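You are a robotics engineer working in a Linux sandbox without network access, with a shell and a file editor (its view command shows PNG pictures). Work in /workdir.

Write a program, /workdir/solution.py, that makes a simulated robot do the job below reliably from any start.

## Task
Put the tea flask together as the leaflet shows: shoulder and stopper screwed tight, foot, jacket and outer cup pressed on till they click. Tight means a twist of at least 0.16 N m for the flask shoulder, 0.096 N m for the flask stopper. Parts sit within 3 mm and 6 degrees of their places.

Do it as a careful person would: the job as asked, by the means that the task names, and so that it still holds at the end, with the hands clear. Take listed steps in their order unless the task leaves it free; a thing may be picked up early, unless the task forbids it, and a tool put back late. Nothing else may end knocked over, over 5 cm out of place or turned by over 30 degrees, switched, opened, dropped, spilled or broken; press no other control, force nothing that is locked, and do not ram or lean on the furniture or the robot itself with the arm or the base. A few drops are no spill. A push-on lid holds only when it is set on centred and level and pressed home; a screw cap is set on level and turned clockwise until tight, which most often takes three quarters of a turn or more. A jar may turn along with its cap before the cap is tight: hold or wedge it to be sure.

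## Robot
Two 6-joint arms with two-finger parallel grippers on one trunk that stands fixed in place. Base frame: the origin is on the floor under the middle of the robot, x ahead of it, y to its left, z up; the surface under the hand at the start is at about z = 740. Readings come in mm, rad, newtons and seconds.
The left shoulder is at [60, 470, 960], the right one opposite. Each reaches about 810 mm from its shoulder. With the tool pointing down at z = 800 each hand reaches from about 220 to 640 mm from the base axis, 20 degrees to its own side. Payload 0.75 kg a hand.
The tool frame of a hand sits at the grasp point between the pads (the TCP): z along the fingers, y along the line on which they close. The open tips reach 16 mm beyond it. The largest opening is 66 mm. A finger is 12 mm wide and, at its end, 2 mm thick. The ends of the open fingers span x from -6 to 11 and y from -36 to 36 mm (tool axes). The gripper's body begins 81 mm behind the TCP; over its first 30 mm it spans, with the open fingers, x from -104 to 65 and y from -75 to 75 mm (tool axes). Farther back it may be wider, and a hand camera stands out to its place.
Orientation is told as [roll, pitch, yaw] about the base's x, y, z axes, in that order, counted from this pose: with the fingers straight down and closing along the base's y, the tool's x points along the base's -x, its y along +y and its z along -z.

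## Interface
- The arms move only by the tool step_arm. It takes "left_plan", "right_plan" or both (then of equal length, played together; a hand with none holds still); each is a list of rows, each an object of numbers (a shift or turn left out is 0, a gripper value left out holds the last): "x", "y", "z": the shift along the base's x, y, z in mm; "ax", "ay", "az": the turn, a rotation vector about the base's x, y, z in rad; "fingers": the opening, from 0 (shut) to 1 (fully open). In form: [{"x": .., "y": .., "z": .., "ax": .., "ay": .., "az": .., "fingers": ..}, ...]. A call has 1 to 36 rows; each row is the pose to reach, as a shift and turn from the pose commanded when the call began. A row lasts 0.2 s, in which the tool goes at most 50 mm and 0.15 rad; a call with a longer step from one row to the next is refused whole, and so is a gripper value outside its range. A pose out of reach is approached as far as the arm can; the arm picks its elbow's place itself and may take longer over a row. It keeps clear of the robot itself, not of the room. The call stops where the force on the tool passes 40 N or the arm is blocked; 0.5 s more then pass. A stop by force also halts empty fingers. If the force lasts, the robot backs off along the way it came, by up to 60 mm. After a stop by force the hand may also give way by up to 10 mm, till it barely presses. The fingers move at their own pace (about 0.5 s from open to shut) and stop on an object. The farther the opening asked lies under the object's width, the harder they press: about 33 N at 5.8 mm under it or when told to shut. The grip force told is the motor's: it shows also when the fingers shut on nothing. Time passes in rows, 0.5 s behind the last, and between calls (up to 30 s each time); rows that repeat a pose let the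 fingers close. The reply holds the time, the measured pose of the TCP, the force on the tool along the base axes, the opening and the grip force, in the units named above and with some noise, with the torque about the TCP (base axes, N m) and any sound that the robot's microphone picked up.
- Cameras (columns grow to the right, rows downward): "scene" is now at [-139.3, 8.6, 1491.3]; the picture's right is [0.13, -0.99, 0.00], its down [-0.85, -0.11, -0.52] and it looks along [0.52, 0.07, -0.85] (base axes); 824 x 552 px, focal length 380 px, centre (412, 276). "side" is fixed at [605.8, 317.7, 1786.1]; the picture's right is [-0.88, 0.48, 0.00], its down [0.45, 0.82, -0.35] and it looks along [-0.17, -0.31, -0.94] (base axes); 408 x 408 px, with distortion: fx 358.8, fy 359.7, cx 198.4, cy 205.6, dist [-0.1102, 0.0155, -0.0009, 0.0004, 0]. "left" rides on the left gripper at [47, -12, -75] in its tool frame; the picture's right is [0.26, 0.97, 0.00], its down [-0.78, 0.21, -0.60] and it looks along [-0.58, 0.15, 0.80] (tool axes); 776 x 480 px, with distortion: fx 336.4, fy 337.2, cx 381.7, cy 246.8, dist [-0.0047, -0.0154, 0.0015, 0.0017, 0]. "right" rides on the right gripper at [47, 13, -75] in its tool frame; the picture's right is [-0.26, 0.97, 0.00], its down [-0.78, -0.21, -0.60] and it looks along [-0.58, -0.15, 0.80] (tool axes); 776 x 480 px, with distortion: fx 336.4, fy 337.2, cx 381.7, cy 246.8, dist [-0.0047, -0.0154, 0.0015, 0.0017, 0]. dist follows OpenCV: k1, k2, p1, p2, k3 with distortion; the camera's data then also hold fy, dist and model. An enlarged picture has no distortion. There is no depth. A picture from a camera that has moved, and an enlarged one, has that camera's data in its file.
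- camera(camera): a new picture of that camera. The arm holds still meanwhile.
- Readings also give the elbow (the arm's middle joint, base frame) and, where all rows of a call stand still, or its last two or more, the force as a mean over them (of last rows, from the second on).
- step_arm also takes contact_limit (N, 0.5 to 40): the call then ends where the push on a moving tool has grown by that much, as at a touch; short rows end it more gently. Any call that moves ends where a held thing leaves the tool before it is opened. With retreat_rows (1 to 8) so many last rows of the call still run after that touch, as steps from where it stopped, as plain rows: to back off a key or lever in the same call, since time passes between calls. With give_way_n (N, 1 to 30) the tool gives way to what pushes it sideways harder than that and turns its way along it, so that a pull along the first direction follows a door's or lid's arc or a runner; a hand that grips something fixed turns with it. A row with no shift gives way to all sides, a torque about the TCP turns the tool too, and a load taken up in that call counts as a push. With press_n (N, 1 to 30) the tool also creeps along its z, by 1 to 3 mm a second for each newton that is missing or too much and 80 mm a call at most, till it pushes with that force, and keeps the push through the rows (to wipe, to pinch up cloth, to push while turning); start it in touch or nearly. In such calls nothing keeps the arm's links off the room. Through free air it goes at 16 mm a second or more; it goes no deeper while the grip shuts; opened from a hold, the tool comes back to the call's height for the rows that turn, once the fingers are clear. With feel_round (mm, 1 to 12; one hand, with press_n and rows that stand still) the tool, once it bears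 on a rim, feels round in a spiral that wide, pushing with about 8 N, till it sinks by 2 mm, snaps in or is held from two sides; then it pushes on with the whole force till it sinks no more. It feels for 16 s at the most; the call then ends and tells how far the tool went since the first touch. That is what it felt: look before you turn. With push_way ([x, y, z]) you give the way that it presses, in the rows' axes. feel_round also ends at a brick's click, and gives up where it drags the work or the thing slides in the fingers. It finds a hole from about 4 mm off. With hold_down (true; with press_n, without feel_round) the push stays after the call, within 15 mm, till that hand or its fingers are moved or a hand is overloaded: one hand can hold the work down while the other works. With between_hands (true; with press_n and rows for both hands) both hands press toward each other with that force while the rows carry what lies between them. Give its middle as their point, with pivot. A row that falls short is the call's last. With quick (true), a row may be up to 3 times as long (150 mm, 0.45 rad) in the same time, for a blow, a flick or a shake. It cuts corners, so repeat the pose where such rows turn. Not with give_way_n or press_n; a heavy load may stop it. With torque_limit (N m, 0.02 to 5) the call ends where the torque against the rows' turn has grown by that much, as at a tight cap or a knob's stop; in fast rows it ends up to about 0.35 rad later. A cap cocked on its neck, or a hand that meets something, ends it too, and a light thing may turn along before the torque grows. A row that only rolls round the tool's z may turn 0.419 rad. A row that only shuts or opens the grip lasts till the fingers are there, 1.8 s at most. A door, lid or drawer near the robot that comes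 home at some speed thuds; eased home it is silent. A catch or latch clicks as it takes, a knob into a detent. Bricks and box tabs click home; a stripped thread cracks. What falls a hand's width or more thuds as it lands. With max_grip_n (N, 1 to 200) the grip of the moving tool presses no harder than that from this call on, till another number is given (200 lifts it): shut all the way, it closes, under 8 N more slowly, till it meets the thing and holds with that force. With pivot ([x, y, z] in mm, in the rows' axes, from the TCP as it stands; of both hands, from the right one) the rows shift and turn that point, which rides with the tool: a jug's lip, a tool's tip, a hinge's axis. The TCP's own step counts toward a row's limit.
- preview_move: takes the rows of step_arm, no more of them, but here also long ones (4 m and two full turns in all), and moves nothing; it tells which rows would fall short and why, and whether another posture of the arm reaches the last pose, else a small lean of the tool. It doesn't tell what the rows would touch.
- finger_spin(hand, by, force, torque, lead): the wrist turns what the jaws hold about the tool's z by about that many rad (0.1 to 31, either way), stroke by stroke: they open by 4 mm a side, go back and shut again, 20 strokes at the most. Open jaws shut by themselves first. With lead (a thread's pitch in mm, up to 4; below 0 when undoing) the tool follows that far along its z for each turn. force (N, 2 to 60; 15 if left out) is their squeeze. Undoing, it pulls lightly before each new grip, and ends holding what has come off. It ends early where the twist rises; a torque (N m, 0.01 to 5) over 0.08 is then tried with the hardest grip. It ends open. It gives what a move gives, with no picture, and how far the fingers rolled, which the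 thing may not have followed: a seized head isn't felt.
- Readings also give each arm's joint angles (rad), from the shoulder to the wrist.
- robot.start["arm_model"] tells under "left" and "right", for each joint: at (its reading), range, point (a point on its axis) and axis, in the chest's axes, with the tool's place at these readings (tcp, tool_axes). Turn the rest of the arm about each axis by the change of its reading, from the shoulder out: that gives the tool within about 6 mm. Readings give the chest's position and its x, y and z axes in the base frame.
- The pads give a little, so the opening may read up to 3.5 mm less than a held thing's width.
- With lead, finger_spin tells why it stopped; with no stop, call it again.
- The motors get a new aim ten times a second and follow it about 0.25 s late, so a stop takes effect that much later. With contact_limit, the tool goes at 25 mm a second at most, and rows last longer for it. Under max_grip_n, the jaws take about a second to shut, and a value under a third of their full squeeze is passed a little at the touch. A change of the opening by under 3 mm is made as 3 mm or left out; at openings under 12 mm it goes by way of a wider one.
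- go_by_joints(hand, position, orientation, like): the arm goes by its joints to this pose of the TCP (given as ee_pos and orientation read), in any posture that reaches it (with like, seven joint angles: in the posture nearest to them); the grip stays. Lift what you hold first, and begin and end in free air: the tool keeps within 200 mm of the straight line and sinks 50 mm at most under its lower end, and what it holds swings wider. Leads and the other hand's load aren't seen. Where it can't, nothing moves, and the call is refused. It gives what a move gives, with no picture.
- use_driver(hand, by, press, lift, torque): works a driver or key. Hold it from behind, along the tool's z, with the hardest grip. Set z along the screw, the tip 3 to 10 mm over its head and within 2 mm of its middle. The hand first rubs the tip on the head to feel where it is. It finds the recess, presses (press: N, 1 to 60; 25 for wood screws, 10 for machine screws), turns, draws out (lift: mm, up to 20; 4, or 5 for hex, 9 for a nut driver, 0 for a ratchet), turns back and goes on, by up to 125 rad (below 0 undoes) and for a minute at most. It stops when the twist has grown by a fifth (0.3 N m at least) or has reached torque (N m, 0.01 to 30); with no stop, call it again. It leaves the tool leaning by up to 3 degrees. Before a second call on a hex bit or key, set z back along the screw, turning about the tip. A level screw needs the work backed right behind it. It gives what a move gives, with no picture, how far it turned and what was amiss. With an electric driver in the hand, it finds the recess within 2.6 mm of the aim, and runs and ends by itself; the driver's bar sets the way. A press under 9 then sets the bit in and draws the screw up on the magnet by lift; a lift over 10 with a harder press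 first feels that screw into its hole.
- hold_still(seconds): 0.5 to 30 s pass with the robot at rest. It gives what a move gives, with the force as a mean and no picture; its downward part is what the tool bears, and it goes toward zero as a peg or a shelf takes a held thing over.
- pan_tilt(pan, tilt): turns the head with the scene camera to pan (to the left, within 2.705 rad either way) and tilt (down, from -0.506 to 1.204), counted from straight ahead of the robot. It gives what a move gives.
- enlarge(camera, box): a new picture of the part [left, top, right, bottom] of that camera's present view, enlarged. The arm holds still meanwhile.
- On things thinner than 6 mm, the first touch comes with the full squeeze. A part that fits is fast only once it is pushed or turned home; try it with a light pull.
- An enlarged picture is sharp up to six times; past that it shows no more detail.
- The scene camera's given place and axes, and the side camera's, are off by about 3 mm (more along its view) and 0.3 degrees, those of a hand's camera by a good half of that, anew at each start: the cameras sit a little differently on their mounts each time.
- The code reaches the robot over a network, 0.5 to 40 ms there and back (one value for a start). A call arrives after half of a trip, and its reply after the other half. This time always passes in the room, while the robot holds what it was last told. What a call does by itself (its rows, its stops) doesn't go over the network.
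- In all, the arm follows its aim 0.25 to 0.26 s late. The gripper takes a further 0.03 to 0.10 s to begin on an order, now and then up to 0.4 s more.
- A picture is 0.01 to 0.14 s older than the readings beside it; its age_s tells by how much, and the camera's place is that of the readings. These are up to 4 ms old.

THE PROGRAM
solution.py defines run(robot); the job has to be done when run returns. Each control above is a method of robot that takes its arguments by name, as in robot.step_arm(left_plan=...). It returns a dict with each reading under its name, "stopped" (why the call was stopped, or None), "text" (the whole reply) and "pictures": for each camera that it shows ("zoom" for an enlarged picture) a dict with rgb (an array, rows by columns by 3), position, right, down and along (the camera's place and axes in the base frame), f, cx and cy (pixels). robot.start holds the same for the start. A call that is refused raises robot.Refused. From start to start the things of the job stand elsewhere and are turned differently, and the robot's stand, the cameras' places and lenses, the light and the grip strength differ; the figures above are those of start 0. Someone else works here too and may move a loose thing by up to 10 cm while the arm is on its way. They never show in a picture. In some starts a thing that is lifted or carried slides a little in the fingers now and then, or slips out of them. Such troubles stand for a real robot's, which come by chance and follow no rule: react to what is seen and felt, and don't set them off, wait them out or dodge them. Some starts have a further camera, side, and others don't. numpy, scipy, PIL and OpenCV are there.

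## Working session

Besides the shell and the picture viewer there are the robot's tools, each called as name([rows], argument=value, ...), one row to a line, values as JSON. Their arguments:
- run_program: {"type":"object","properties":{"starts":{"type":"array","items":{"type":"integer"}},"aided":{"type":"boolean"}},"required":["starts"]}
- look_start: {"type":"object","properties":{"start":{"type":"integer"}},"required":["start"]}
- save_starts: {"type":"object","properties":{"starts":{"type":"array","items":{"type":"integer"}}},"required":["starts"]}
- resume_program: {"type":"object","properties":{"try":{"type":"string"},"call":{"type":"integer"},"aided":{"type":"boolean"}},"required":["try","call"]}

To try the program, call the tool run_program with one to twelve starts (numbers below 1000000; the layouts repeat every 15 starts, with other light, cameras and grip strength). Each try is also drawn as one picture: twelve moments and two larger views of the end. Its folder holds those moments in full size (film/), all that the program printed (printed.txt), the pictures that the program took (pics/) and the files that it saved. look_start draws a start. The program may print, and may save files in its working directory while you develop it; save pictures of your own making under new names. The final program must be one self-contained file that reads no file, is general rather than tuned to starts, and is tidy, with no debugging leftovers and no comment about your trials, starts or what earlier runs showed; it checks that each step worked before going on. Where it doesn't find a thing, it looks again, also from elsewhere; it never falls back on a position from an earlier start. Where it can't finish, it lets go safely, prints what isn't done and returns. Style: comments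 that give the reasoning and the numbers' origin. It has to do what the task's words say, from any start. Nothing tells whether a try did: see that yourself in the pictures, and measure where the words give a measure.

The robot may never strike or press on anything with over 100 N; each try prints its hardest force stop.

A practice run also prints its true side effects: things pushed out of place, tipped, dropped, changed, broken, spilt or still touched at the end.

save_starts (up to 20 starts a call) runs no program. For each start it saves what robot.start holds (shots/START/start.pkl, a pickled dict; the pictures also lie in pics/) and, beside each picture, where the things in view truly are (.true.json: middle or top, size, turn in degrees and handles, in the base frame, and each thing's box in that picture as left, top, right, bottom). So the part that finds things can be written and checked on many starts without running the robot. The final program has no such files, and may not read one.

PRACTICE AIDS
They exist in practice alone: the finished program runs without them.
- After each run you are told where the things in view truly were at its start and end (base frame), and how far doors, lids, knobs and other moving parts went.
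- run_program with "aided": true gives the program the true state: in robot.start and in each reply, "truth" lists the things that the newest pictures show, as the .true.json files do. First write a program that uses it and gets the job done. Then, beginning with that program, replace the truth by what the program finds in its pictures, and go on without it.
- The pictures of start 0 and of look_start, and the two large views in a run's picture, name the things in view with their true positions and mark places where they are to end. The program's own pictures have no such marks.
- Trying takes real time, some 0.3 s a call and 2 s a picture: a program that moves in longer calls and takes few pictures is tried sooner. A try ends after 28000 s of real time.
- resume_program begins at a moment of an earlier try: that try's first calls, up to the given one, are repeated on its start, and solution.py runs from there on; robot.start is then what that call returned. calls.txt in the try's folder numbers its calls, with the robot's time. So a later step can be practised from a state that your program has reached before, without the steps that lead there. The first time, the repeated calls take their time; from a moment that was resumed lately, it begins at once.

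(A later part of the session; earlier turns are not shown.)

```bash
cd /workdir/dev && cat src/90_job.py && cat src/25_parts.py
```

```text
# --------------------------------------------------------------------- job


class Job(Fitter):
    """Builds the flask part by part. Each attempt begins with what the cameras show, so after
    any trouble it is enough to free the hands, look again and go on from there."""

    def found(self, part):
        if part.T is None:
            self.seek(part)
        return part

    def set_boot(self, boot):
        """Chooses where to build, clears that place and brings the boot there."""
        bench = self.bench
        for _ in range(12):
            self.glance()
            self.found(boot)
            bench.choose_site()
            part = next(bench.in_the_way(), None)
            if part:
                self.bring(part, bench.spots(part, 600), lambda: bench.can_take(part, [self.left], later=True))
            elif boot.axis[2] > 0.7 and norm(boot.T[:3, 3] - bench.site) < 1:
                return
            else:
                self.bring(boot, [(0, bench.site[:2])], lambda: boot.axis[2] > 0.7)
        raise Trouble('no place to build has been cleared')

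    def fetch(self, part):
        """Gets the part into the left hand in a way that it can be put in."""
        bench = self.bench
        for _ in range(7):
            self.glance()
            grip = bench.plan_mount(self.found(part))
            hold = functools.partial(bench.plan_hold, away=[part], alone=True)
            if part.twist and not hold():
                self.make_room(part, bench.lanes()[2:], hold)
            elif grip:
                return self.take(self.left, part, grip)
            else:
                reach = 560 if part.twist or part.click or part.long else 630
                self.bring(part, bench.spots(part, reach), lambda: bench.plan_mount(part))
        raise Trouble(f'the {part.name} cannot be brought within reach')

    def left_on_flask(self, part):
        """Whether an earlier attempt has left the part on the flask; if so it is measured there."""
        bench = self.bench
        if not part.taken or not (part.T is None or bench.on_flask(part) or part.distances(bench.site + 10 * Z) < 30):
            return False
        if part.T is None or not bench.on_flask(part) or part.excess < -3:
            part.T = pose(bench.site + (part.seat + 3) * Z, turn(part.yaw * Z))
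        try:
            self.inspect(part, part.seat + 10, 8)
        except Trouble:
            part.T = None
        return part.T is not None

    def reseat(self, part):
        """Takes up a part again that is on the flask but not home."""
        arm = self.left
        if not part.pinch:
            return self.push_down(part)
        self.grasp(arm, part, self.bench.plan_regrip(part))
        if part.entered:
            self.straighten(part)
        else:
            arm.slide(shifted(arm.T, 6 * Z))
            self.inspect(part, part.gates[-1], 8)
            self.enter(part)
        self.drive_home(part)

    def mount(self, part):
        if not self.left_on_flask(part):
            self.fetch(part)
            self.left.heard = ''
            self.offer(part)
            self.drive_home(part)
        if not self.seated(part):
            self.reseat(part)
        if not self.seated(part):
            raise Trouble(f'the {part.name} does not sit as it should')
        if part.twist:  #dbg
            delta = part.excess  #dbg
            for p in self.bench.parts[self.bench.parts.index(part):]:  #dbg
                if part.name == 'shoulder' or p is part:  #dbg
                    p.seat += delta  #dbg
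                    p.gates = tuple(g + delta for g in p.gates)  #dbg
        part.T = shifted(part.T, -part.excess * Z)

    def free_hand(self, arm):
        """What has entered the flask stays there; anything else goes back where it was taken."""
        part = arm.held
        if part and not (self.bench.on_flask(part) and part.entered):
            arm.slide(shifted(arm.T, (part.gates[0] + 10 - part.seat - part.excess if self.bench.on_flask(part) else 15) * Z))
            arm.settle(arm.q)
            self.set_down(arm, part.source)
        elif not self.resting(arm):
            self.let_go(arm, 40)
        # A stop of one arm also changes what the other is commanded to.
        arm.settle(arm.q)

    def persist(self, step, part):
        for attempt in range(8):
            try:
                if attempt:
                    for arm in self.arms:
                        self.free_hand(arm)
                if attempt or part is self.bench.parts[0]:
                    self.survey()
                step(part)
                return True
            except (Trouble, self.robot.Refused) as trouble:
                print(f'{part.name}: {trouble}')
                log('TROUBLE', part.name, trouble)  #dbg
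        return False

    def clear_away(self):
        """Leaves the hands empty and at rest, as far as that can be done safely."""
        for arm in self.arms:
            for action in (self.free_hand, self.rest):
                try:
                    action(arm)
                except (Trouble, self.robot.Refused) as trouble:
                    print(trouble)

    def build(self):
        """Gives the parts that are not in place."""
        bench = self.bench
        for part in bench.parts[len(bench.built):]:
            checkpoint(self, part.name)  #dbg
            if not self.persist(self.mount if bench.built else self.set_boot, part):
                break
            bench.built.append(part)
            if part.name == STOP_AFTER: break  #dbg
        self.clear_away()
        return bench.parts[len(bench.built):]


def run(robot):
    robot = Spy(robot)  #dbg
    left_out = Job(robot).build()
    print('Not put in: ' + ', '.join(part.name for part in left_out) if left_out else 'The flask is together.')
# ------------------------------------------------------------------- parts


class Part:
    """A part of the flask. Its frame has the origin in the middle of its base and z up its axis.

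    section  its outline, measured from enlarged pictures
    seat     the height of its base over the table in the finished flask
    gates    heights of its base at which it is lined up, the last 3 mm over the narrowest entry
    host     the part on which it is centred
    pinch    the point between the pads, how far that lies behind the fingertips, the width there
    squeeze  the grip force in N: low for rubber and foam, which would bulge
    push     the most force in N that it may take to go home
    twist    the torque in N m that makes it tight, if it is screwed on
    wall     the wall's thickness, if it can be carried by that
    neck     the like of pinch for a long part that stands and is taken from above

    T is its pose, None while unknown; taken and source are the last grip on it and where it lay
    then; fallen tells that it may lie any way up, and fast that it has clicked or is tight.
    """

    def __init__(self, name, section, seat=0.0, gates=(), host=None, pinch=None, squeeze=200, push=10,
                 twist=0.0, click=False, eye=None, wall=0.0, neck=None):
        self.name, self.seat, self.gates, self.host = name, seat, gates, host
        self.shapes = [Lathe(section)] + ([eye] if eye else [])
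        self.radius, self.height = self.shapes[0].radius, self.shapes[0].height
        self.pinch, self.behind, self.width = pinch or (None, 0, 0)
        self.squeeze, self.push, self.twist, self.click = squeeze, push, twist, click
        self.wall, self.neck, self.long = wall, neck, self.height > 100
        self.T = self.taken = self.source = None
        self.fallen, self.fast, self.yaw = False, False, 0.0

    @property
    def centre(self):
        return carried(self.T, self.height / 2 * Z)

    @property
    def axis(self):
        return self.T[:3, 2]

    @property
    def excess(self):
        """How far it is above its seat."""
        return self.T[2, 3] - TABLE - self.seat

    @property
    def entered(self):
        return self.T[2, 3] - TABLE < self.gates[-1] - 5

    def body(self, shift=0.0, twist=0.0):
        return Body(self.shapes, self.T, shift, twist, self.height / 2 * Z)

    def skin(self):
        """Points on the cylinders that enclose it."""
        return np.array([shape.at + shape.radius * level(angle) + z * Z for shape in self.shapes
                         for z in np.linspace(0, shape.height, int(shape.height / 25) + 2)
                         for angle in np.arange(10) * np.pi / 5])

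    def distances(self, points):
        """From the points to those cylinders."""
        P, found = carried(inv(self.T), points), []
        for shape in self.shapes:
            out = np.hypot(P[..., 0] - shape.at[0], P[..., 1] - shape.at[1]) - shape.radius
            over = np.abs(P[..., 2] - shape.height / 2) - shape.height / 2
            found.append(np.where((out > 0) & (over > 0), np.hypot(out, over), np.maximum(out, over)))
        return np.min(found, 0)


class Lump(Part):
    """Something low that is no part of the flask, as the box round these points of the table."""

    def __init__(self, points, height):
        middle, size, angle = cv2.minAreaRect(points[:, :2].astype('f4'))
        self.half = np.r_[size, height] / 2
        super().__init__('lump', [(0, 0), (max(size) / 2, 0), (max(size) / 2, height), (0, height)])
        self.T = pose([*middle, TABLE], turn(angle * DEG * Z))

    def distances(self, points):
        out = np.abs(carried(inv(self.T), points) - self.half * Z) - self.half
        return norm(out.clip(0), axis=-1) + out.max(-1).clip(None, 0)


def flask_parts():
    """In the leaflet's order. Push fits take up to 25 N, so 32 N may be used on them."""
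    return [
        # The boot is wider than the hand opens: it is pinched by its wall.
        Part('boot', [(0, 0), (33.7, 0), (34.5, .8), (34.5, 12.2), (33.7, 13), (31, 13), (30, 12), (30, 4), (0, 4)],
             squeeze=10, wall=4.5),
        Part('foot', [(0, 0), (28.7, 0), (29.5, .8), (29.5, 16), (26.3, 16), (26.3, 28.5), (24.8, 30), (22, 30),
                      (20.8, 28.8), (20.8, 16), (0, 16)],
             4, (16,), 'boot', ((0, 0, 25.5), 5.5, 52.6), push=32, click=True),
        Part('cushion', [(0, 0), (19, 0), (19.8, .8), (19.8, 23.2), (19, 24), (8.5, 24), (5.3, 20.5), (5.3, 3), (0, 3)],
             20, (37,), 'foot', ((0, 0, 20), 4, 39.6), squeeze=12),
        Part('liner', [(0, 0), (4.5, 0), (4.5, 14), (17, 14), (23.3, 20), (23.3, 144.2), (21.6, 150), (16.2, 150),
                       (16.2, 170), (13.4, 170), (13.4, 25), (0, 25)],
             30, (47,), 'cushion', ((0, 0, 88), 12, 46.6), push=32, neck=((0, 0, 161), 8, 32.4)),
        Part('jacket', [(27, 0), (29.3, 0), (29.3, 118), (32.5, 119), (32.5, 121), (29.3, 122), (29.3, 146),
                        (26, 146), (26, 158), (24.5, 158), (24.5, 144), (27, 144)],
             20, (205, 185, 140, 100, 63, 37), 'liner', ((0, 0, 92), 12, 58.6), push=32, click=True,
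             neck=((0, 0, 154), 5, 52)),
        # So is the loop: it is taken by its eye.
        Part('loop', [(31.5, 0), (33.2, 0), (34, .8), (34, 15.2), (33.2, 16), (31, 16), (30, 15), (30, 1.5)],
             142, (182, 169), 'jacket', ((47.5, 0, 9), 6, 33), wall=4,
             eye=Lathe([(11.5, 0), (15.7, 0), (16.5, .8), (16.5, 15.2), (15.7, 16), (11.5, 16)], (47.5, 0, 0))),
        # Gripped from outside, the gasket would go oval.
        Part('gasket', [(17.2, 0), (21.7, 0), (22.5, .8), (22.5, 9.2), (21.7, 10), (17.2, 10)],
             180, (203,), 'liner', squeeze=10, push=32, wall=5.3),
        Part('strainer', [(0, 0), (11.5, 0), (12.8, 1.5), (12.8, 46), (16.4, 46), (16.4, 53), (15.4, 54),
                          (11.8, 54), (11.8, 2), (0, 2)],
             155, (203,), 'liner', ((0, 0, 50.5), 3.5, 32.8), squeeze=15),
        Part('shoulder', [(26.5, 0), (29.7, 0), (29.7, 30), (20.5, 30), (20.5, 53), (19.5, 54), (17.5, 54),
                          (16.5, 53), (16.5, 26), (26.5, 26)],
             166, (194, 181), 'jacket', ((0, 0, 43), 10, 41), twist=0.16),
        Part('stopper', [(0, 0), (14.5, 0), (15.8, 1.3), (15.8, 10), (19.3, 10), (19.3, 25), (18.3, 26), (0, 26)],
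             210, (223,), 'shoulder', ((0, 0, 18), 6.5, 38.6), twist=0.096),
        Part('inner cup', [(22, 0), (24.5, 0), (24.5, 45.5), (23, 47), (0, 47), (0, 44), (22, 44)],
             196, (239, 223), 'shoulder', ((0, 0, 37), 10, 49), squeeze=15),
        Part('outer cup', [(26, 0), (28.5, 0), (28.5, 50.5), (27, 52), (0, 52), (0, 49), (26, 49)],
             196, (246,), 'inner cup', ((0, 0, 40), 12, 57), push=32, click=True)]
```

```bash
cd /workdir/dev && cat src/40_arm.py src/70_handle.py
```

```text
# -------------------------------------------------------------------- arms

# Link lengths and the crank in the upper arm, fitted to the joint and pose readings.
UPPER_ARM, FOREARM, WRIST, CRANK = 305.9, 300.0, 199.7, 0.1965
# The joints' ranges less a margin; the elbow also keeps away from being straight.
LOWEST = np.array([-2.9, -1.7, 0.42, -2.9, -1.72, -2.93])
HIGHEST = np.array([2.9, 1.19, 2.9, 2.9, 2.08, 2.93])
# N mm per rad, from pushing on the table.
STIFFNESS = np.array([255, 255, 255, 120, 120, 120]) * 1000.0
DOWN = np.diag([-1.0, 1.0, -1.0])
OPEN = 66.0
TIP = np.array([4.0, 0.0, 15.0])


def spin(axis, angles):
    return turn(np.multiply.outer(angles, axis))


def difference(A, B):
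    """The shift and the turn that take pose A to pose B."""
    return np.r_[B[:3, 3] - A[:3, 3], turn_vector(B[:3, :3] @ A[:3, :3].T)]


def eased(count):
    """Shares of a way, from 0 to 1, for a move that starts and ends slowly."""
    return (1 - np.cos(np.linspace(0, np.pi, int(count) + 2))) / 2


class Arm:
    """One arm. The rows it sends are worked out joint by joint, because each joint stops short
    of its order by a lag that depends on the way it last moved.

    read    the joint angles as read          offset  what the cameras show them to be off by
    order   the joint angles last ordered     aim     the true angles which that was to give
    held    the part in the fingers           grip    that part's pose in the tool frame
    """

    def __init__(self, robot, name):
        self.robot, self.name = robot, name
        left = name == 'left'
        self.shoulder = np.array([60.0, 470.0 if left else -470.0, 960.0])
        self.signs = np.array([-1, 1, 1, -1, 1, -1]) if left else np.ones(6)
        self.offset, self.errors, self.held, self.grip, self.heard = np.zeros(6), [], None, None, ''
        self.side, self.extra_lag = np.ones(6, int), np.zeros((2, 6))
        self.note(robot.start)
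        self.order, self.aim = self.read, self.q

    # ---- kinematics

    def links(self, q):
        """The elbow, the wrist and the tool's axes, for one posture or many."""
        q = np.asarray(q).T
        swing = spin(Z, q[0])
        elbow = self.shoulder + UPPER_ARM * (swing @ spin(Y, q[1] + CRANK))[..., 2]
        fore = swing @ spin(Y, q[1] + q[2])
        return elbow, elbow + FOREARM * fore[..., 2], fore @ spin(Z, q[3]) @ spin(Y, q[4]) @ spin(Z, q[5])

    def tool(self, q):
        _, wrist, R = self.links(q)
        return pose(wrist + WRIST * R[:, 2], R)

    def jacobian(self, q):
        elbow, wrist, R = self.links(q)
        across, fore = level(q[0] + np.pi / 2), unit(wrist - elbow)
        axes = np.array([Z, across, across, fore, turn(q[3] * fore) @ across, R[:, 2]])
        points = np.array([self.shoulder, self.shoulder, elbow, wrist, wrist, wrist])
        return np.c_[np.cross(axes, wrist + WRIST * R[:, 2] - points), axes].T

    def posture(self, T):
        """Joint angles for a pose, with the forearm rolled least; None if out of reach."""
        reach = T[:3, 3] - WRIST * T[:3, 2] - self.shoulder
        span = norm(reach)
        if not 50 < span < UPPER_ARM + FOREARM:
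            return None
        slope = np.arctan2(norm(reach[:2]), reach[2])
        upper = slope - np.arccos((UPPER_ARM ** 2 + span ** 2 - FOREARM ** 2) / (2 * UPPER_ARM * span))
        fore = slope + np.arccos((FOREARM ** 2 + span ** 2 - UPPER_ARM ** 2) / (2 * FOREARM * span))
        M = (spin(Z, bearing(reach)) @ spin(Y, fore)).T @ T[:3, :3]
        s = 1 if M[0, 2] > 0 else -1
        q = np.array([bearing(reach), upper - CRANK, fore - upper + CRANK, np.arctan2(s * M[1, 2], s * M[0, 2]),
                      s * np.arccos(np.clip(M[2, 2], -1, 1)), np.arctan2(s * M[2, 1], -s * M[2, 0])])
        return q if ((q > LOWEST) & (q < HIGHEST)).all() else None

    def solve(self, T, near, free_yaw=False, damping=6.0):
        """Joint angles near the given ones that put the tool at T. The damping keeps a straight
        wrist from whirling; so does leaving the turn about the vertical free, where it is."""
        weights, q = np.array([1, 1, 1, 150, 150, 15 if free_yaw else 150]), near
        for _ in range(4):
            J = np.r_[self.jacobian(q) * weights[:, None], damping * np.eye(6)]
            q = q + np.linalg.lstsq(J, np.r_[difference(self.tool(q), T) * weights, damping * (near - q)], None)[0]
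        return q

    # ---- state

    @property
    def q(self):
        return self.read + self.offset

    @property
    def T(self):
        return self.tool(self.q)

    def note(self, reply):
        name = self.name
        angles = Rotation.from_euler('xyz', reply[name + '_orientation'])
        self.read_pose = pose(reply[name + '_ee_pos'], angles.as_matrix() @ DOWN)
        self.read = self.solve(self.read_pose, self.signs * np.delete(reply[name + '_joint angles'], 2), damping=50)
        self.force = np.array(reply.get(name + '_mean force', reply[name + '_ft_force']))
        self.moment = np.array(reply[name + '_moment'])
        self.opening = reply[name + '_opening']
        self.heard += reply['text']
        if self.held:
            self.held.T = self.T @ self.grip

    def learn(self, T):
        """Takes T as the tool's true pose."""
        change = self.solve(T, self.q, damping=20) - self.q
        self.offset, self.aim = self.offset + change, self.aim + change

    def remember(self):
        """Notes what the tool is now off by: its shift, and its turn as seen from the wrist."""
        error = difference(self.tool(self.read), self.T)
        self.errors.append(np.r_[error[:3], error[3:] @ self.links(np.r_[self.read[:5], 0])[2]])

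    def expect(self, q):
        """The joints' offsets hold for one posture alone, whereas the tool's error stays much the
        same from place to place. So the offsets for a new posture are taken from that."""
        error, T = np.median(self.errors or [np.zeros(6)], 0), self.tool(q)
        R = turn(self.links(np.r_[q[:5], 0])[2] @ error[3:]) @ T[:3, :3]
        change = self.solve(pose(T[:3, 3] + error[:3], R), q, damping=40) - q - self.offset
        self.offset, self.aim = self.offset + change, self.aim + change

    def lag(self, q):
        """Reading less order at rest, for the side each joint last moved to. Measured by moving
        to and fro; the shoulder's friction grows with the load on it."""
        _, wrist, R = self.links(q)
        lever = norm((wrist + WRIST / 2 * R[:, 2] - self.shoulder)[:2])
        rising = np.array([-0.17, 0.17, 0.05, -0.1, -0.13, -0.05])
        falling = np.array([0.13, 0.55 + 0.0042 * lever, 0.85, 0.13, 0.33, 0.3])
        return np.where(self.side, rising, falling) * DEG + self.extra_lag[self.side, np.arange(6)]

    # ---- moves

    def send(self, orders, fingers=None, **options):
        """Plays joint orders as rows, split to keep within a row's 50 mm and 0.15 rad."""
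        poses, last = [], self.order
        for order in orders:
            step = difference(self.tool(last), self.tool(order))
            count = int(max(norm(step[:3]) / 42, norm(step[3:]) / 0.125, np.abs(order - last).max() / 0.14)) + 1
            poses += list(np.linspace(last, order, count + 1)[1:])
            last = order
        poses += [last] * 2
        while poses:
            count = 36 if np.abs(np.array(poses[:36]) - self.order).sum(1).max() < 2.8 else 18
            batch, poses = poses[:count], poses[count:]
            rows = [dict(zip(('x', 'y', 'z', 'ax', 'ay', 'az'), difference(self.tool(self.order), self.tool(order)).tolist()))
                    for order in batch]
            if fingers is not None:
                rows[0]['fingers'] = float(np.clip(fingers / OPEN, 0, 1))
            reply = self.robot.step_arm(**{self.name + '_plan': rows}, **options)
            self.note(reply)
            self.order = batch[-1]
            if reply['stopped']:
                self.order, self.aim = self.read, self.q
                if self.held and 'left the tool' in reply['stopped']:
                    self.held.T, self.held.fallen, self.held = None, True, None
                raise Trouble(f"the {self.name} arm was stopped: {reply['stopped']}")

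    def follow(self, path, touching=False):
        """Goes through the postures, the first being the present aim. Where the hand may be
        touching something, the place at which it ends up says nothing of the lag."""
        path = np.asarray(path)
        was = self.side, self.q  #dbg
        moving, steps, orders = np.ptp(path, axis=0) > 0.03 * DEG, np.diff(path, axis=0), []
        for q, step in zip(path, np.r_[steps[:1], steps]):
            self.side = np.where(moving & (step != 0), step > 0, self.side).astype(int)
            orders.append(q - self.offset - self.lag(q))
        self.send(orders)
        self.aim = path[-1]
        trace(self, was, path, touching)  #dbg
        if not touching:
            slot = self.side, np.arange(6)
            self.extra_lag[slot] = np.clip(self.extra_lag[slot] + 0.3 * (self.q - self.aim), -DEG, DEG)
            self.aim = self.q

    def swing(self, postures):
        """Joint-space moves through the postures."""
        path = [self.aim]
        for q in postures:
            travel = max(np.abs(q - path[-1]).max() / 0.085, norm(difference(self.tool(path[-1]), self.tool(q))[:3]) / 25)
            path += list(path[-1] + eased(travel + 1)[1:, None] * (q - path[-1]))
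        self.follow(path)

    def slide(self, T, touching=False, pace=8.0, free_yaw=False):
        """A straight move of about pace mm a row."""
        start, path = self.tool(self.aim), [self.aim]
        way = difference(start, T)
        for share in eased(max(norm(way[:3]), 150 * norm(way[3:])) / pace)[1:]:
            path.append(self.solve(pose(start[:3, 3] + share * way[:3], turn(share * way[3:]) @ start[:3, :3]),
                                   path[-1], free_yaw))
        self.follow(path, touching)

    def home_in(self, T, point, tolerances, free_yaw=False):
        """A move ends about 1 mm off, by chance. This one is made again till the readings put
        that point of the tool within the tolerances, along the base axes, of its place."""
        for _ in range(5):
            self.slide(T, free_yaw=free_yaw)
            if norm((carried(self.T, point) - carried(T, point)) / tolerances) < 1:
                break

    def bear(self, T, push):
        """Stays at T and pushes straight down with about that many N: each joint is ordered on
        by as much as winds its spring up to the torque for that force."""
        self.aim = self.solve(T, self.aim, free_yaw=True)
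        order = self.aim - self.offset - self.lag(self.aim) - push * self.jacobian(self.aim)[2] / STIFFNESS
        self.send(np.linspace(self.order, order, 4)[1:])

    def fingers(self, opening, squeeze=200):
        self.send([self.order] * 4, opening, max_grip_n=squeeze)

    def settle(self, q):
        """Orders a posture outright, in free air, so that the order is known again."""
        self.side, self.extra_lag = (q > self.q).astype(int), np.zeros((2, 6))
        self.order = q - self.offset - self.lag(q)
        T = self.tool(self.order)
        self.note(self.robot.go_by_joints(
            hand=self.name, position=T[:3, 3].tolist(), like=np.insert(self.signs * self.order, 2, 0).tolist(),
            orientation=Rotation.from_matrix(T[:3, :3] @ DOWN).as_euler('xyz').tolist()))
        self.aim = self.q

# ---------------------------------------------------------------- handling

# Resting there, the arms leave the scene camera a free view of the table.
REST = {'left': pose((340, 640, 1020), DOWN), 'right': pose((320, -540, 1020), DOWN)}
TABLE_MIDDLE = np.array([500.0, 150.0, TABLE])


class Handler:
    """Finds parts, takes them and sets them down."""

    def __init__(self, robot):
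        self.robot = robot
        self.left, self.right = self.arms = Arm(robot, 'left'), Arm(robot, 'right')
        self.bench = Bench(self.left, self.right)
        self.watching = None
        if restore(self): return  #dbg
        for arm in self.arms:
            arm.settle(arm.posture(REST[arm.name]))
            arm.fingers(OPEN)
        self.eyes = Eyes(robot, self.arms)
        for arm in self.arms:
            self.eyes.calibrate(arm)

    # ---- moving about

    def travel(self, arm, T):
        goal = arm.posture(T)
        if goal is None:
            raise Trouble(f'the {arm.name} arm cannot reach there')
        if arm is self.right:
            self.watching = None
        route = self.bench.route(arm, goal)
        arm.expect(goal)
        arm.swing(route)

    def resting(self, arm):
        return norm(arm.T[:3, 3] - REST[arm.name][:3, 3]) < 40

    def rest(self, arm):
        if not self.resting(arm):
            self.travel(arm, REST[arm.name])

    # ---- finding

    def neighbours(self, point, but=()):
        return [thing.body() for thing in self.bench.things()
                if thing not in but and norm((thing.centre - point)[:2]) < 170]

    def flask(self, middle, but=None, slide=3):
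        """What is built so far as one body, which may have slid on the table."""
        site = self.bench.site
        shapes = [shape.moved(carried(part.T, shape.at) - shape.at - site)
                  for part in self.bench.built if part is not but for shape in part.shapes]
        return Body(shapes, pose(site), (slide, slide, 0), 0, middle - site)

    def find_flask(self, view):
        """The flask in the picture, with or without the next part on it, whichever fits better."""
        bench = self.bench
        following = bench.parts[len(bench.built)]
        more = [shape.moved(following.seat * Z) for shape in following.shapes[:1]]
        for reach, enough in ((20, 0.6), (120, 0.6), (4, 0.35)):
            flasks = [self.flask(bench.site / 2 + bench.built[-1].centre / 2, slide=reach) for _ in range(2)]
            flasks[1].shapes = flasks[1].shapes + more
            supports = [search([view], [flask], [], [(flask, flask, on_table(reach))]) for flask in flasks]
            log('flask', flasks[0].offset()[:2], flasks[1].offset()[:2], np.array(supports))  #dbg
            if max(supports) > enough:
                flask = flasks[np.argmax(supports)]
                bench.slide_flask(flask.offset()[:3])
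                return flask
        raise Trouble('the flask is not to be seen standing')

    def survey(self):
        """Finds everything anew, large parts first, with the arms out of the way."""
        bench = self.bench
        for arm in self.arms:
            self.rest(arm)
        ground, found = Ground(self.eyes.overview()), []
        keep_overview(ground.view)  #dbg
        if bench.built:
            found.append(self.find_flask(ground.view))
            ground.explain(found[0])
        for part in sorted(bench.parts[len(bench.built):], key=lambda part: -part.radius * part.height):
            was = part.T  #dbg
            T = ground.find(part, found, part.fallen)
            if T is None and not part.fallen:
                T = ground.find(part, found, True)
            # What was on the flask, or where the flask now hides it, is taken to be there still.
            if T is not None or not (ground.hides(part) or (part.T is not None and bench.on_flask(part))):
                part.T = T
            if T is not None:
                part.fallen = not part.long and part.axis[2] < 0.7
                found.append(part.body())
                ground.explain(found[-1])
            if was is None or part.T is None or norm(was - part.T) > 4: log('found', part.name, None if part.T is None else (part.centre, part.axis), true(part))  #dbg
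        lumps, walls = ground.obstacles()
        bench.lumps = lumps + [lump for lump in bench.lumps if ground.hides(lump)]
        bench.walls = bench.walls or walls
        show('survey', [ground.view], found + [lump.body() for lump in bench.lumps])  #dbg

    def glance(self):
        """Someone may have moved any part: if one that is in view is missing, all are looked for."""
        view, bodies = self.eyes.from_head(TABLE_MIDDLE, 850), [thing.body() for thing in self.bench.things()]
        for part in self.bench.loose():
            body, others = part.body((1.5, 1.5, 0)), [body for body in bodies if body.shapes is not part.shapes]
            fit([view], [body], others, (2, 1.4, 1))
            support, count = view.support(body, others)
            if count and support < 0.5: log('glance', part.name, support, count)  #dbg
            if count > 14 and support < 0.3:
                return self.survey()

    def locate(self, part):
        """Looks for a part where it has been set down, which is blind work and may be 25 mm off."""
        view = self.eyes.from_head(part.centre, 280)
        body, others = part.body((15, 15, 0), (0, 0, 0.1)), self.neighbours(part.centre, [part])
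        support = search([view], [body], others, [(body, body, on_table(35))])
        show(f'locate {part.name}', [view], [body], others)  #dbg
        log('locate', part.name, body.offset()[:2], support, true(part))  #dbg
        if support > 0.75:
            part.T = body.T
        else:
            self.survey()

    def seek(self, part):
        """Looks with the hands' cameras where the scene camera does not see: behind the flask,
        along the robot's deck and in the far corners."""
        bench = self.bench
        for target in [bench.site[:2] + (170, 30)] * bool(bench.built) + [(260, 200), (260, -150), (620, 450), (620, -220)]:
            arm, target = self.left if target[1] > 50 else self.right, np.r_[target, TABLE]
            outward = bearing(target - arm.shoulder)
            options = [(abs(aside), pose(target + 320 * Z - 210 * level(outward + aside), tool_axes(outward + aside)))
                       for aside in (0, 0.5, -0.5, 1, -1)]
            T = cheapest(options, lambda T: bench.rate(arm, [T], OPEN))[0]
            if T is not None:
                self.travel(arm, T)
                ground, others = Ground(self.eyes.from_hand(arm, target, 2000)), [thing.body() for thing in bench.things()]
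                for body in others:
                    ground.explain(body)
                part.T = ground.find(part, others, True)
                show(f'seek {part.name}', [ground.view], [] if part.T is None else [part.body()])  #dbg
                self.rest(arm)
                if part.T is not None:
                    return
        raise Trouble(f'the {part.name} is nowhere to be seen')

    # ---- taking and setting down

    def sight(self, arm, part, reach):
        """Finds the part in the hand's own picture, which shows where the hand truly is."""
        size = 1.4 * max(2 * part.radius, part.height) + 30 + 2 * reach
        view = self.eyes.from_hand(arm, part.centre, size, reach / 3, reach / 8 * DEG)
        bodies, others = [part.body()], self.neighbours(part.centre, [part, *self.bench.built])
        if self.bench.built:
            (bodies if self.bench.on_flask(part) else others).append(self.flask(part.centre, but=part, slide=0))
        # A search goes sideways; where it fails, the camera may be nearer or farther than thought.
        outcomes = []
        for nearer in (0, 0.5, -0.5):
            view.T = shifted(view.first, nearer * reach * view.first[:3, 2])
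            outcomes.append((search([view], bodies, others, [(bodies[-1], view, sideways(view, reach))]), view.T))
            if outcomes[-1][0] > 0.75:
                break
        support, view.T = max(outcomes, key=lambda outcome: outcome[0])
        show(f'sight {part.name}', [view], bodies, others)  #dbg
        log('sight', arm.name, part.name, view.offset()[:3], view.offset()[3:] / DEG, 'support', support)  #dbg
        if support < 0.56:
            raise Trouble(f'the {part.name} is not where it was')
        self.eyes.learn(arm, view)

    def close_in(self, arm, part, grip):
        """Brings the open fingers round the part in three stages, looking at each."""
        self.travel(arm, backed(part.T @ grip.tool, grip.depth + 35))
        arm.fingers(opening_for(grip.width))
        self.sight(arm, part, 28)
        for back, tolerance in ((grip.depth + 35, 7.0), (grip.depth + 6, 1.8), (0, 1.1)):
            for attempt in range(6):
                goal = backed(part.T @ grip.tool, back)
                miss = carried(inv(goal), carried(arm.T, TIP)) - TIP
                tilt = angle_between(arm.T[:3, 2], goal[:3, 2])
                log('  miss', back, miss, tilt / DEG)  #dbg
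                if np.abs(miss * [1, 1, 0.8]).max() < tolerance * (1 + attempt / 5) and tilt < tolerance * DEG:
                    break
                arm.home_in(goal, TIP, tolerance)
                self.sight(arm, part, 8)
            else:
                raise Trouble(f'the hand does not get round the {part.name}')
        arm.remember()

    def grasp(self, arm, part, grip):
        self.close_in(arm, part, grip)
        arm.fingers(0, part.squeeze)
        log('gripped', part.name, arm.opening, grip.width)  #dbg
        # The pads give, so the opening reads up to 3.5 mm too little.
        if not max(grip.width - 6, 0.3) < arm.opening < grip.width + 1.5:
            raise Trouble(f'the fingers missed the {part.name}')
        arm.held, arm.grip, part.taken = part, inv(arm.T) @ part.T, grip

    def take(self, arm, part, grip):
        self.rest(self.right if arm is self.left else self.left)
        self.grasp(arm, part, grip)
        part.source = part.T
        arm.slide(shifted(arm.T, 40 * Z))
        self.check_grip(arm)

    def check_grip(self, arm):
        """Measures how the part lies in the fingers. The soft boot goes oval there and fits poorly."""
        part = arm.held
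        view = self.eyes.from_hand(arm, part.centre, 1.4 * max(2 * part.radius, part.height) + 40)
        for reach in (5, 15):
            body = part.body(0.4 * reach, 0.6 * reach * DEG)
            support = search([view], [body], [], [(body, body, sideways(view, reach))])
            show(f'held {part.name}', [view], [body])  #dbg
            log('held', part.name, body.offset()[:3], body.offset()[3:] / DEG, support, arm.opening, true(part))  #dbg
            if support > 0.3 and part.name == 'boot':
                return
            if support > 0.6:
                part.T, arm.grip = body.T, inv(arm.T) @ body.T
                return
        raise Trouble(f'the {part.name} has slid in the fingers')

    def lower(self, arm, depths):
        """Goes down to these depths in turn; tells whether it came to bear on something. On the
        way down through free air, friction reads as 2 to 3 N; a touch adds 1.5 N for each mm."""
        start, free = arm.tool(arm.aim), [3.5]
        for depth in depths:
            arm.slide(shifted(start, -depth * Z), touching=True, free_yaw=True)
            log('  lower', depth, arm.T[:3, 3] - start[:3, 3] + depth * Z, arm.force)  #dbg
            if arm.force[2] > np.median(free) + 3.2 or arm.T[2, 3] - start[2, 3] + depth > 5:
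                arm.bear(shifted(start, (arm.T[2, 3] - start[2, 3]) * Z), 0)
                return True
            free.append(arm.force[2])
        return False

    def let_go(self, arm, depth):
        """Opens the fingers and draws them back clear of the part."""
        arm.held = None
        arm.fingers(opening_for(arm.opening))
        arm.slide(backed(arm.T, depth + 25))

    def set_down(self, arm, goal):
        part = arm.held
        self.travel(arm, shifted(goal, 40 * Z) @ inv(arm.grip))
        arm.slide(shifted(goal, 14 * Z) @ inv(arm.grip))
        if not self.lower(arm, np.arange(2, 42, 2.5)):
            raise Trouble(f'the {part.name} did not meet the table')
        part.T = pose(np.r_[part.T[:2, 3], goal[2, 3]], goal[:3, :3])
        self.let_go(arm, part.taken.depth)
        arm.slide(shifted(arm.T, 50 * Z), pace=20)

    def ferry(self, part, plan):
        arm, grip, goal = plan
        log('ferry', part.name, arm.name, 'lean', angle_between(-Z, (part.T @ grip.tool)[:3, 2]) / DEG, part.centre, '->', goal[:3, 3])  #dbg
        self.take(arm, part, grip)
        self.set_down(arm, goal)
        self.locate(part)

    def make_room(self, part, needed, possible):
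        for other, spots in self.bench.hindrances(part, needed, possible):
            plan = self.bench.plan_ferry(other, spots, lambda: True, self.arms)
            if plan:
                return self.ferry(other, plan)
        raise Trouble(f'the hands have no room to work on the {part.name}')

    def bring(self, part, spots, wanted):
        """One step toward having the part on one of the spots, lying as is wanted: straight there,
        or within the left hand's reach, or else something that is in the way goes."""
        def reachable():
            return bench.can_take(part, [self.left])

        def planned():
            return bench.plan_ferry(part, spots, wanted, self.arms) or (
                not reachable() and bench.plan_ferry(part, bench.spots(part, 720), reachable, [self.right]))
        bench = self.bench
        plan = planned()
        if plan:
            self.ferry(part, plan)
        else:
            self.make_room(part, np.array([part.centre, *bench.lanes()[slice(2) if reachable() else slice(2, 4)]]), planned)
```

```bash
cd /workdir/dev && ls ../runs 2>/dev/null | tail -20; ls runs 2>/dev/null | tail; F=$(ls -d ../runs/025_start14 runs/025_start14 2>/dev/null | head -1); echo $F; grep -n -E "TROUBLE|!!|seated|ferry|checkpoint" $F/printed.txt | cut -c1-200 | head -40
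```

```text
020_start0
021_start0
022_start1
022_start10
022_start2
022_start3
022_start4
022_start5
022_start6
022_start8
023_start0
024_start0
024_start11
024_start14
024_start5
025_start0
025_start11
025_start14
025_start5
999_replay
../runs/025_start14
3:12 ==== checkpoint boot sim 10.4 real 8 cpu 1
16:19 ferry boot left lean 0.00 [357.47 162.67 746.50] -> [340.00 110.00 740.00]
36:51 ==== checkpoint foot sim 76.2 real 87 cpu 22
37:52 ferry foot left lean 12.00 [522.85  62.48 755.00] -> [492.00 416.00 740.00]
88:127   !! step_arm ['heard: snap'] None
93:134 seated? foot 0.61 -0.33 0.96 True TRUE [342.0, 109.0, 759.0] size [59.0, 59.0, 30.0] tilt 0 yaw -60.0 z [744.0, 774.0]
94:134 seated? foot 0.61 -0.33 0.96 True TRUE [342.0, 109.0, 759.0] size [59.0, 59.0, 30.0] tilt 0 yaw -60.0 z [744.0, 774.0]
95:134 ==== checkpoint cushion sim 190.7 real 181 cpu 29
98:140 TROUBLE cushion the cushion is not where it was
128:189 seated? cushion 0.97 0.61 1.96 False TRUE [344.0, 108.0, 772.0] size [40.0, 38.0, 24.0] tilt 0 yaw 73.0 z [760.0, 784.0]
129:189 seated? cushion 0.97 0.61 1.96 False TRUE [344.0, 108.0, 772.0] size [40.0, 38.0, 24.0] tilt 0 yaw 73.0 z [760.0, 784.0]
130:189 ==== checkpoint liner sim 284.7 real 267 cpu 46
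175:253 seated? liner 0.58 2.87 4.91 False TRUE [342.0, 114.0, 857.0] size [47.0, 47.0, 170.0] tilt 5 yaw 25.0 z [770.0, 944.0]
191:272 seated? liner 0.56 1.04 1.43 False TRUE [345.0, 106.0, 855.0] size [47.0, 47.0, 170.0] tilt 2 yaw 25.0 z [770.0, 941.0]
192:272 ==== checkpoint jacket sim 414.2 real 390 cpu 59
193:273 ferry shoulder left lean 0.00 [589.17 224.46 767.00] -> [470.00 284.00 740.00]
213:304 ferry jacket left lean 40.99 [708.39 198.93 771.63] -> [457.93 538.05 769.70]
280:416 TROUBLE jacket the jacket does not come in line
303:466 TROUBLE jacket the jacket cannot be made out at the flask
326:519 TROUBLE jacket the jacket cannot be made out at the flask
349:570 TROUBLE jacket the jacket cannot be made out at the flask
374:624 TROUBLE jacket the jacket cannot be made out at the flask
397:676 TROUBLE jacket the jacket cannot be made out at the flask
421:729 TROUBLE jacket the jacket cannot be made out at the flask
445:782 TROUBLE jacket the jacket cannot be made out at the flask
```

```bash
cd /workdir/dev && cat hooks.py | head -150
```

```text
import os, pickle, sys, time, re
sys.path.insert(0, '/workdir/dev')
import dbg as _dbg
np.set_printoptions(precision=2, suppress=True, linewidth=250, floatmode='fixed')
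OFFLINE = False; CALLS = [0]; LAST = {}; T0 = time.time(); SEEN = {}
class Spy:
    def __init__(self, robot):
        self.r, self.start, self.Refused = robot, robot.start, robot.Refused
        for t in robot.start.get('truth', []): SEEN[t['name']] = t
        if not OFFLINE: pickle.dump(dict(robot.start, pictures={}), open('start.pkl', 'wb'))
    def __getattr__(self, name):
        def call(**kw):
            CALLS[0] += 1
            reply = getattr(self.r, name)(**kw)
            for t in reply.get('truth', []): SEEN[t['name']] = t
            if not OFFLINE:
                slim = dict(reply, pictures={k: dict(p, rgb=cv2.imencode('.png', p['rgb'], [16, 1])[1]) for k, p in reply.get('pictures', {}).items() if name in ('camera', 'enlarge')})
                with open('replies.pkl', 'ab') as f: pickle.dump((CALLS[0], name, kw, slim), f)
            LAST['t'] = reply.get('t', LAST.get('t'))
            s = sounds(reply.get('text', ''))
            if s or reply.get('stopped'): log('  !!', name, s, reply.get('stopped'))
            return reply
        return call
def sounds(text):
    return [l for l in text.split('\n') if l and not re.match(r'(t:|left_|right_|chest|head pan|left joints|right joints|stops so far|stopped in|taken|enlarged|[0-9.]+ times)', l) and 'picture' not in l]
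def log(*a):
    print(CALLS[0], *[f'{x:.2f}' if isinstance(x, (float, np.floating)) else x for x in a], flush=True)
def show(tag, views, bodies, others=()):
    os.makedirs('o', exist_ok=True)
    ims = [_dbg.overlay(v, bodies, others) for v in views]
    ims = [np.pad(i, ((0, max(552 - i.shape[0], 0)), (0, 0), (0, 0))) for i in ims]
    cv2.imwrite(f"o/{CALLS[0]:04d}_{tag.replace(' ', '_')}.jpg", np.hstack(ims)[..., ::-1], [1, 88])
def keep_overview(v):
    if not OFFLINE: pickle.dump(dict(rgb=v.rgb, f=v.f, cx=v.origin[0] + .5, cy=v.origin[1] + .5, position=v.T[:3, 3], right=v.T[:3, 0], down=v.T[:3, 1], along=v.T[:3, 2], truth=SEEN), open(f'overview{CALLS[0]}.pkl', 'wb'))
def checkpoint(job, tag):
    b = job.bench
    S = dict(arms=[{k: (v.name if k == 'held' and v else v) for k, v in a.__dict__.items() if k != 'robot'} for a in job.arms],
             parts={p.name: p.T for p in b.parts}, built=[p.name for p in b.built], lumps=[carried(l.T, l.half * np.array([(1, 1, 0), (1, -1, 0), (-1, 1, 0), (-1, -1, 0)])) for l in b.lumps],
             walls=None if b.walls is None else b.walls.data, eyes=(job.eyes.lenses, job.eyes.mounts), chosen=b.chosen, calls=CALLS[0], watching=job.watching)
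    if not OFFLINE: pickle.dump(S, open(f"ck_{tag.replace(' ', '_')}.pkl", 'wb'))
    log('==== checkpoint', tag, f"sim {LAST.get('t')} real {time.time() - T0:.0f} cpu {time.process_time():.0f}")
def restore(job):
    if not RESUME: return False
    S = pickle.load(open(RESUME, 'rb')); b = job.bench
    for a, d in zip(job.arms, S['arms']):
        a.__dict__.update(d); a.held = a.held and b[a.held]
    for p in b.parts: p.T = S['parts'][p.name]
    b.built = [b[n] for n in S['built']]
    for p in b.built: p.T[2, 3] = TABLE + p.seat
    pass; b.lumps = [Lump(l, 25) for l in S['lumps']]; b.walls = None if S['walls'] is None else cKDTree(S['walls'])
    job.eyes = Eyes.__new__(Eyes); job.eyes.robot, job.eyes.arms = job.robot, job.arms; job.eyes.lenses, job.eyes.mounts = S['eyes']
    b.chosen = S.get('chosen'); CALLS[0] = S['calls']; job.watching = S['watching']
    return True
def true(part):
    t = SEEN.get(_dbg.TRUE[part.name])
    return "" if not t else f"TRUE {t['centre']} size {t['size']} tilt {t['tilt']} yaw {t['yaw']} z {t['foot_top_z']}"
def trace(arm, was, path, touching):
    if OFFLINE: return
    with open('trace.pkl', 'ab') as f: pickle.dump(dict(call=CALLS[0], arm=arm.name, side0=was[0], side=arm.side, q0=was[1], aim0=path[0], aim=path[-1], q=arm.q, lag=arm.read - arm.order, touching=touching, n=len(path)), f)
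STATS = []
```

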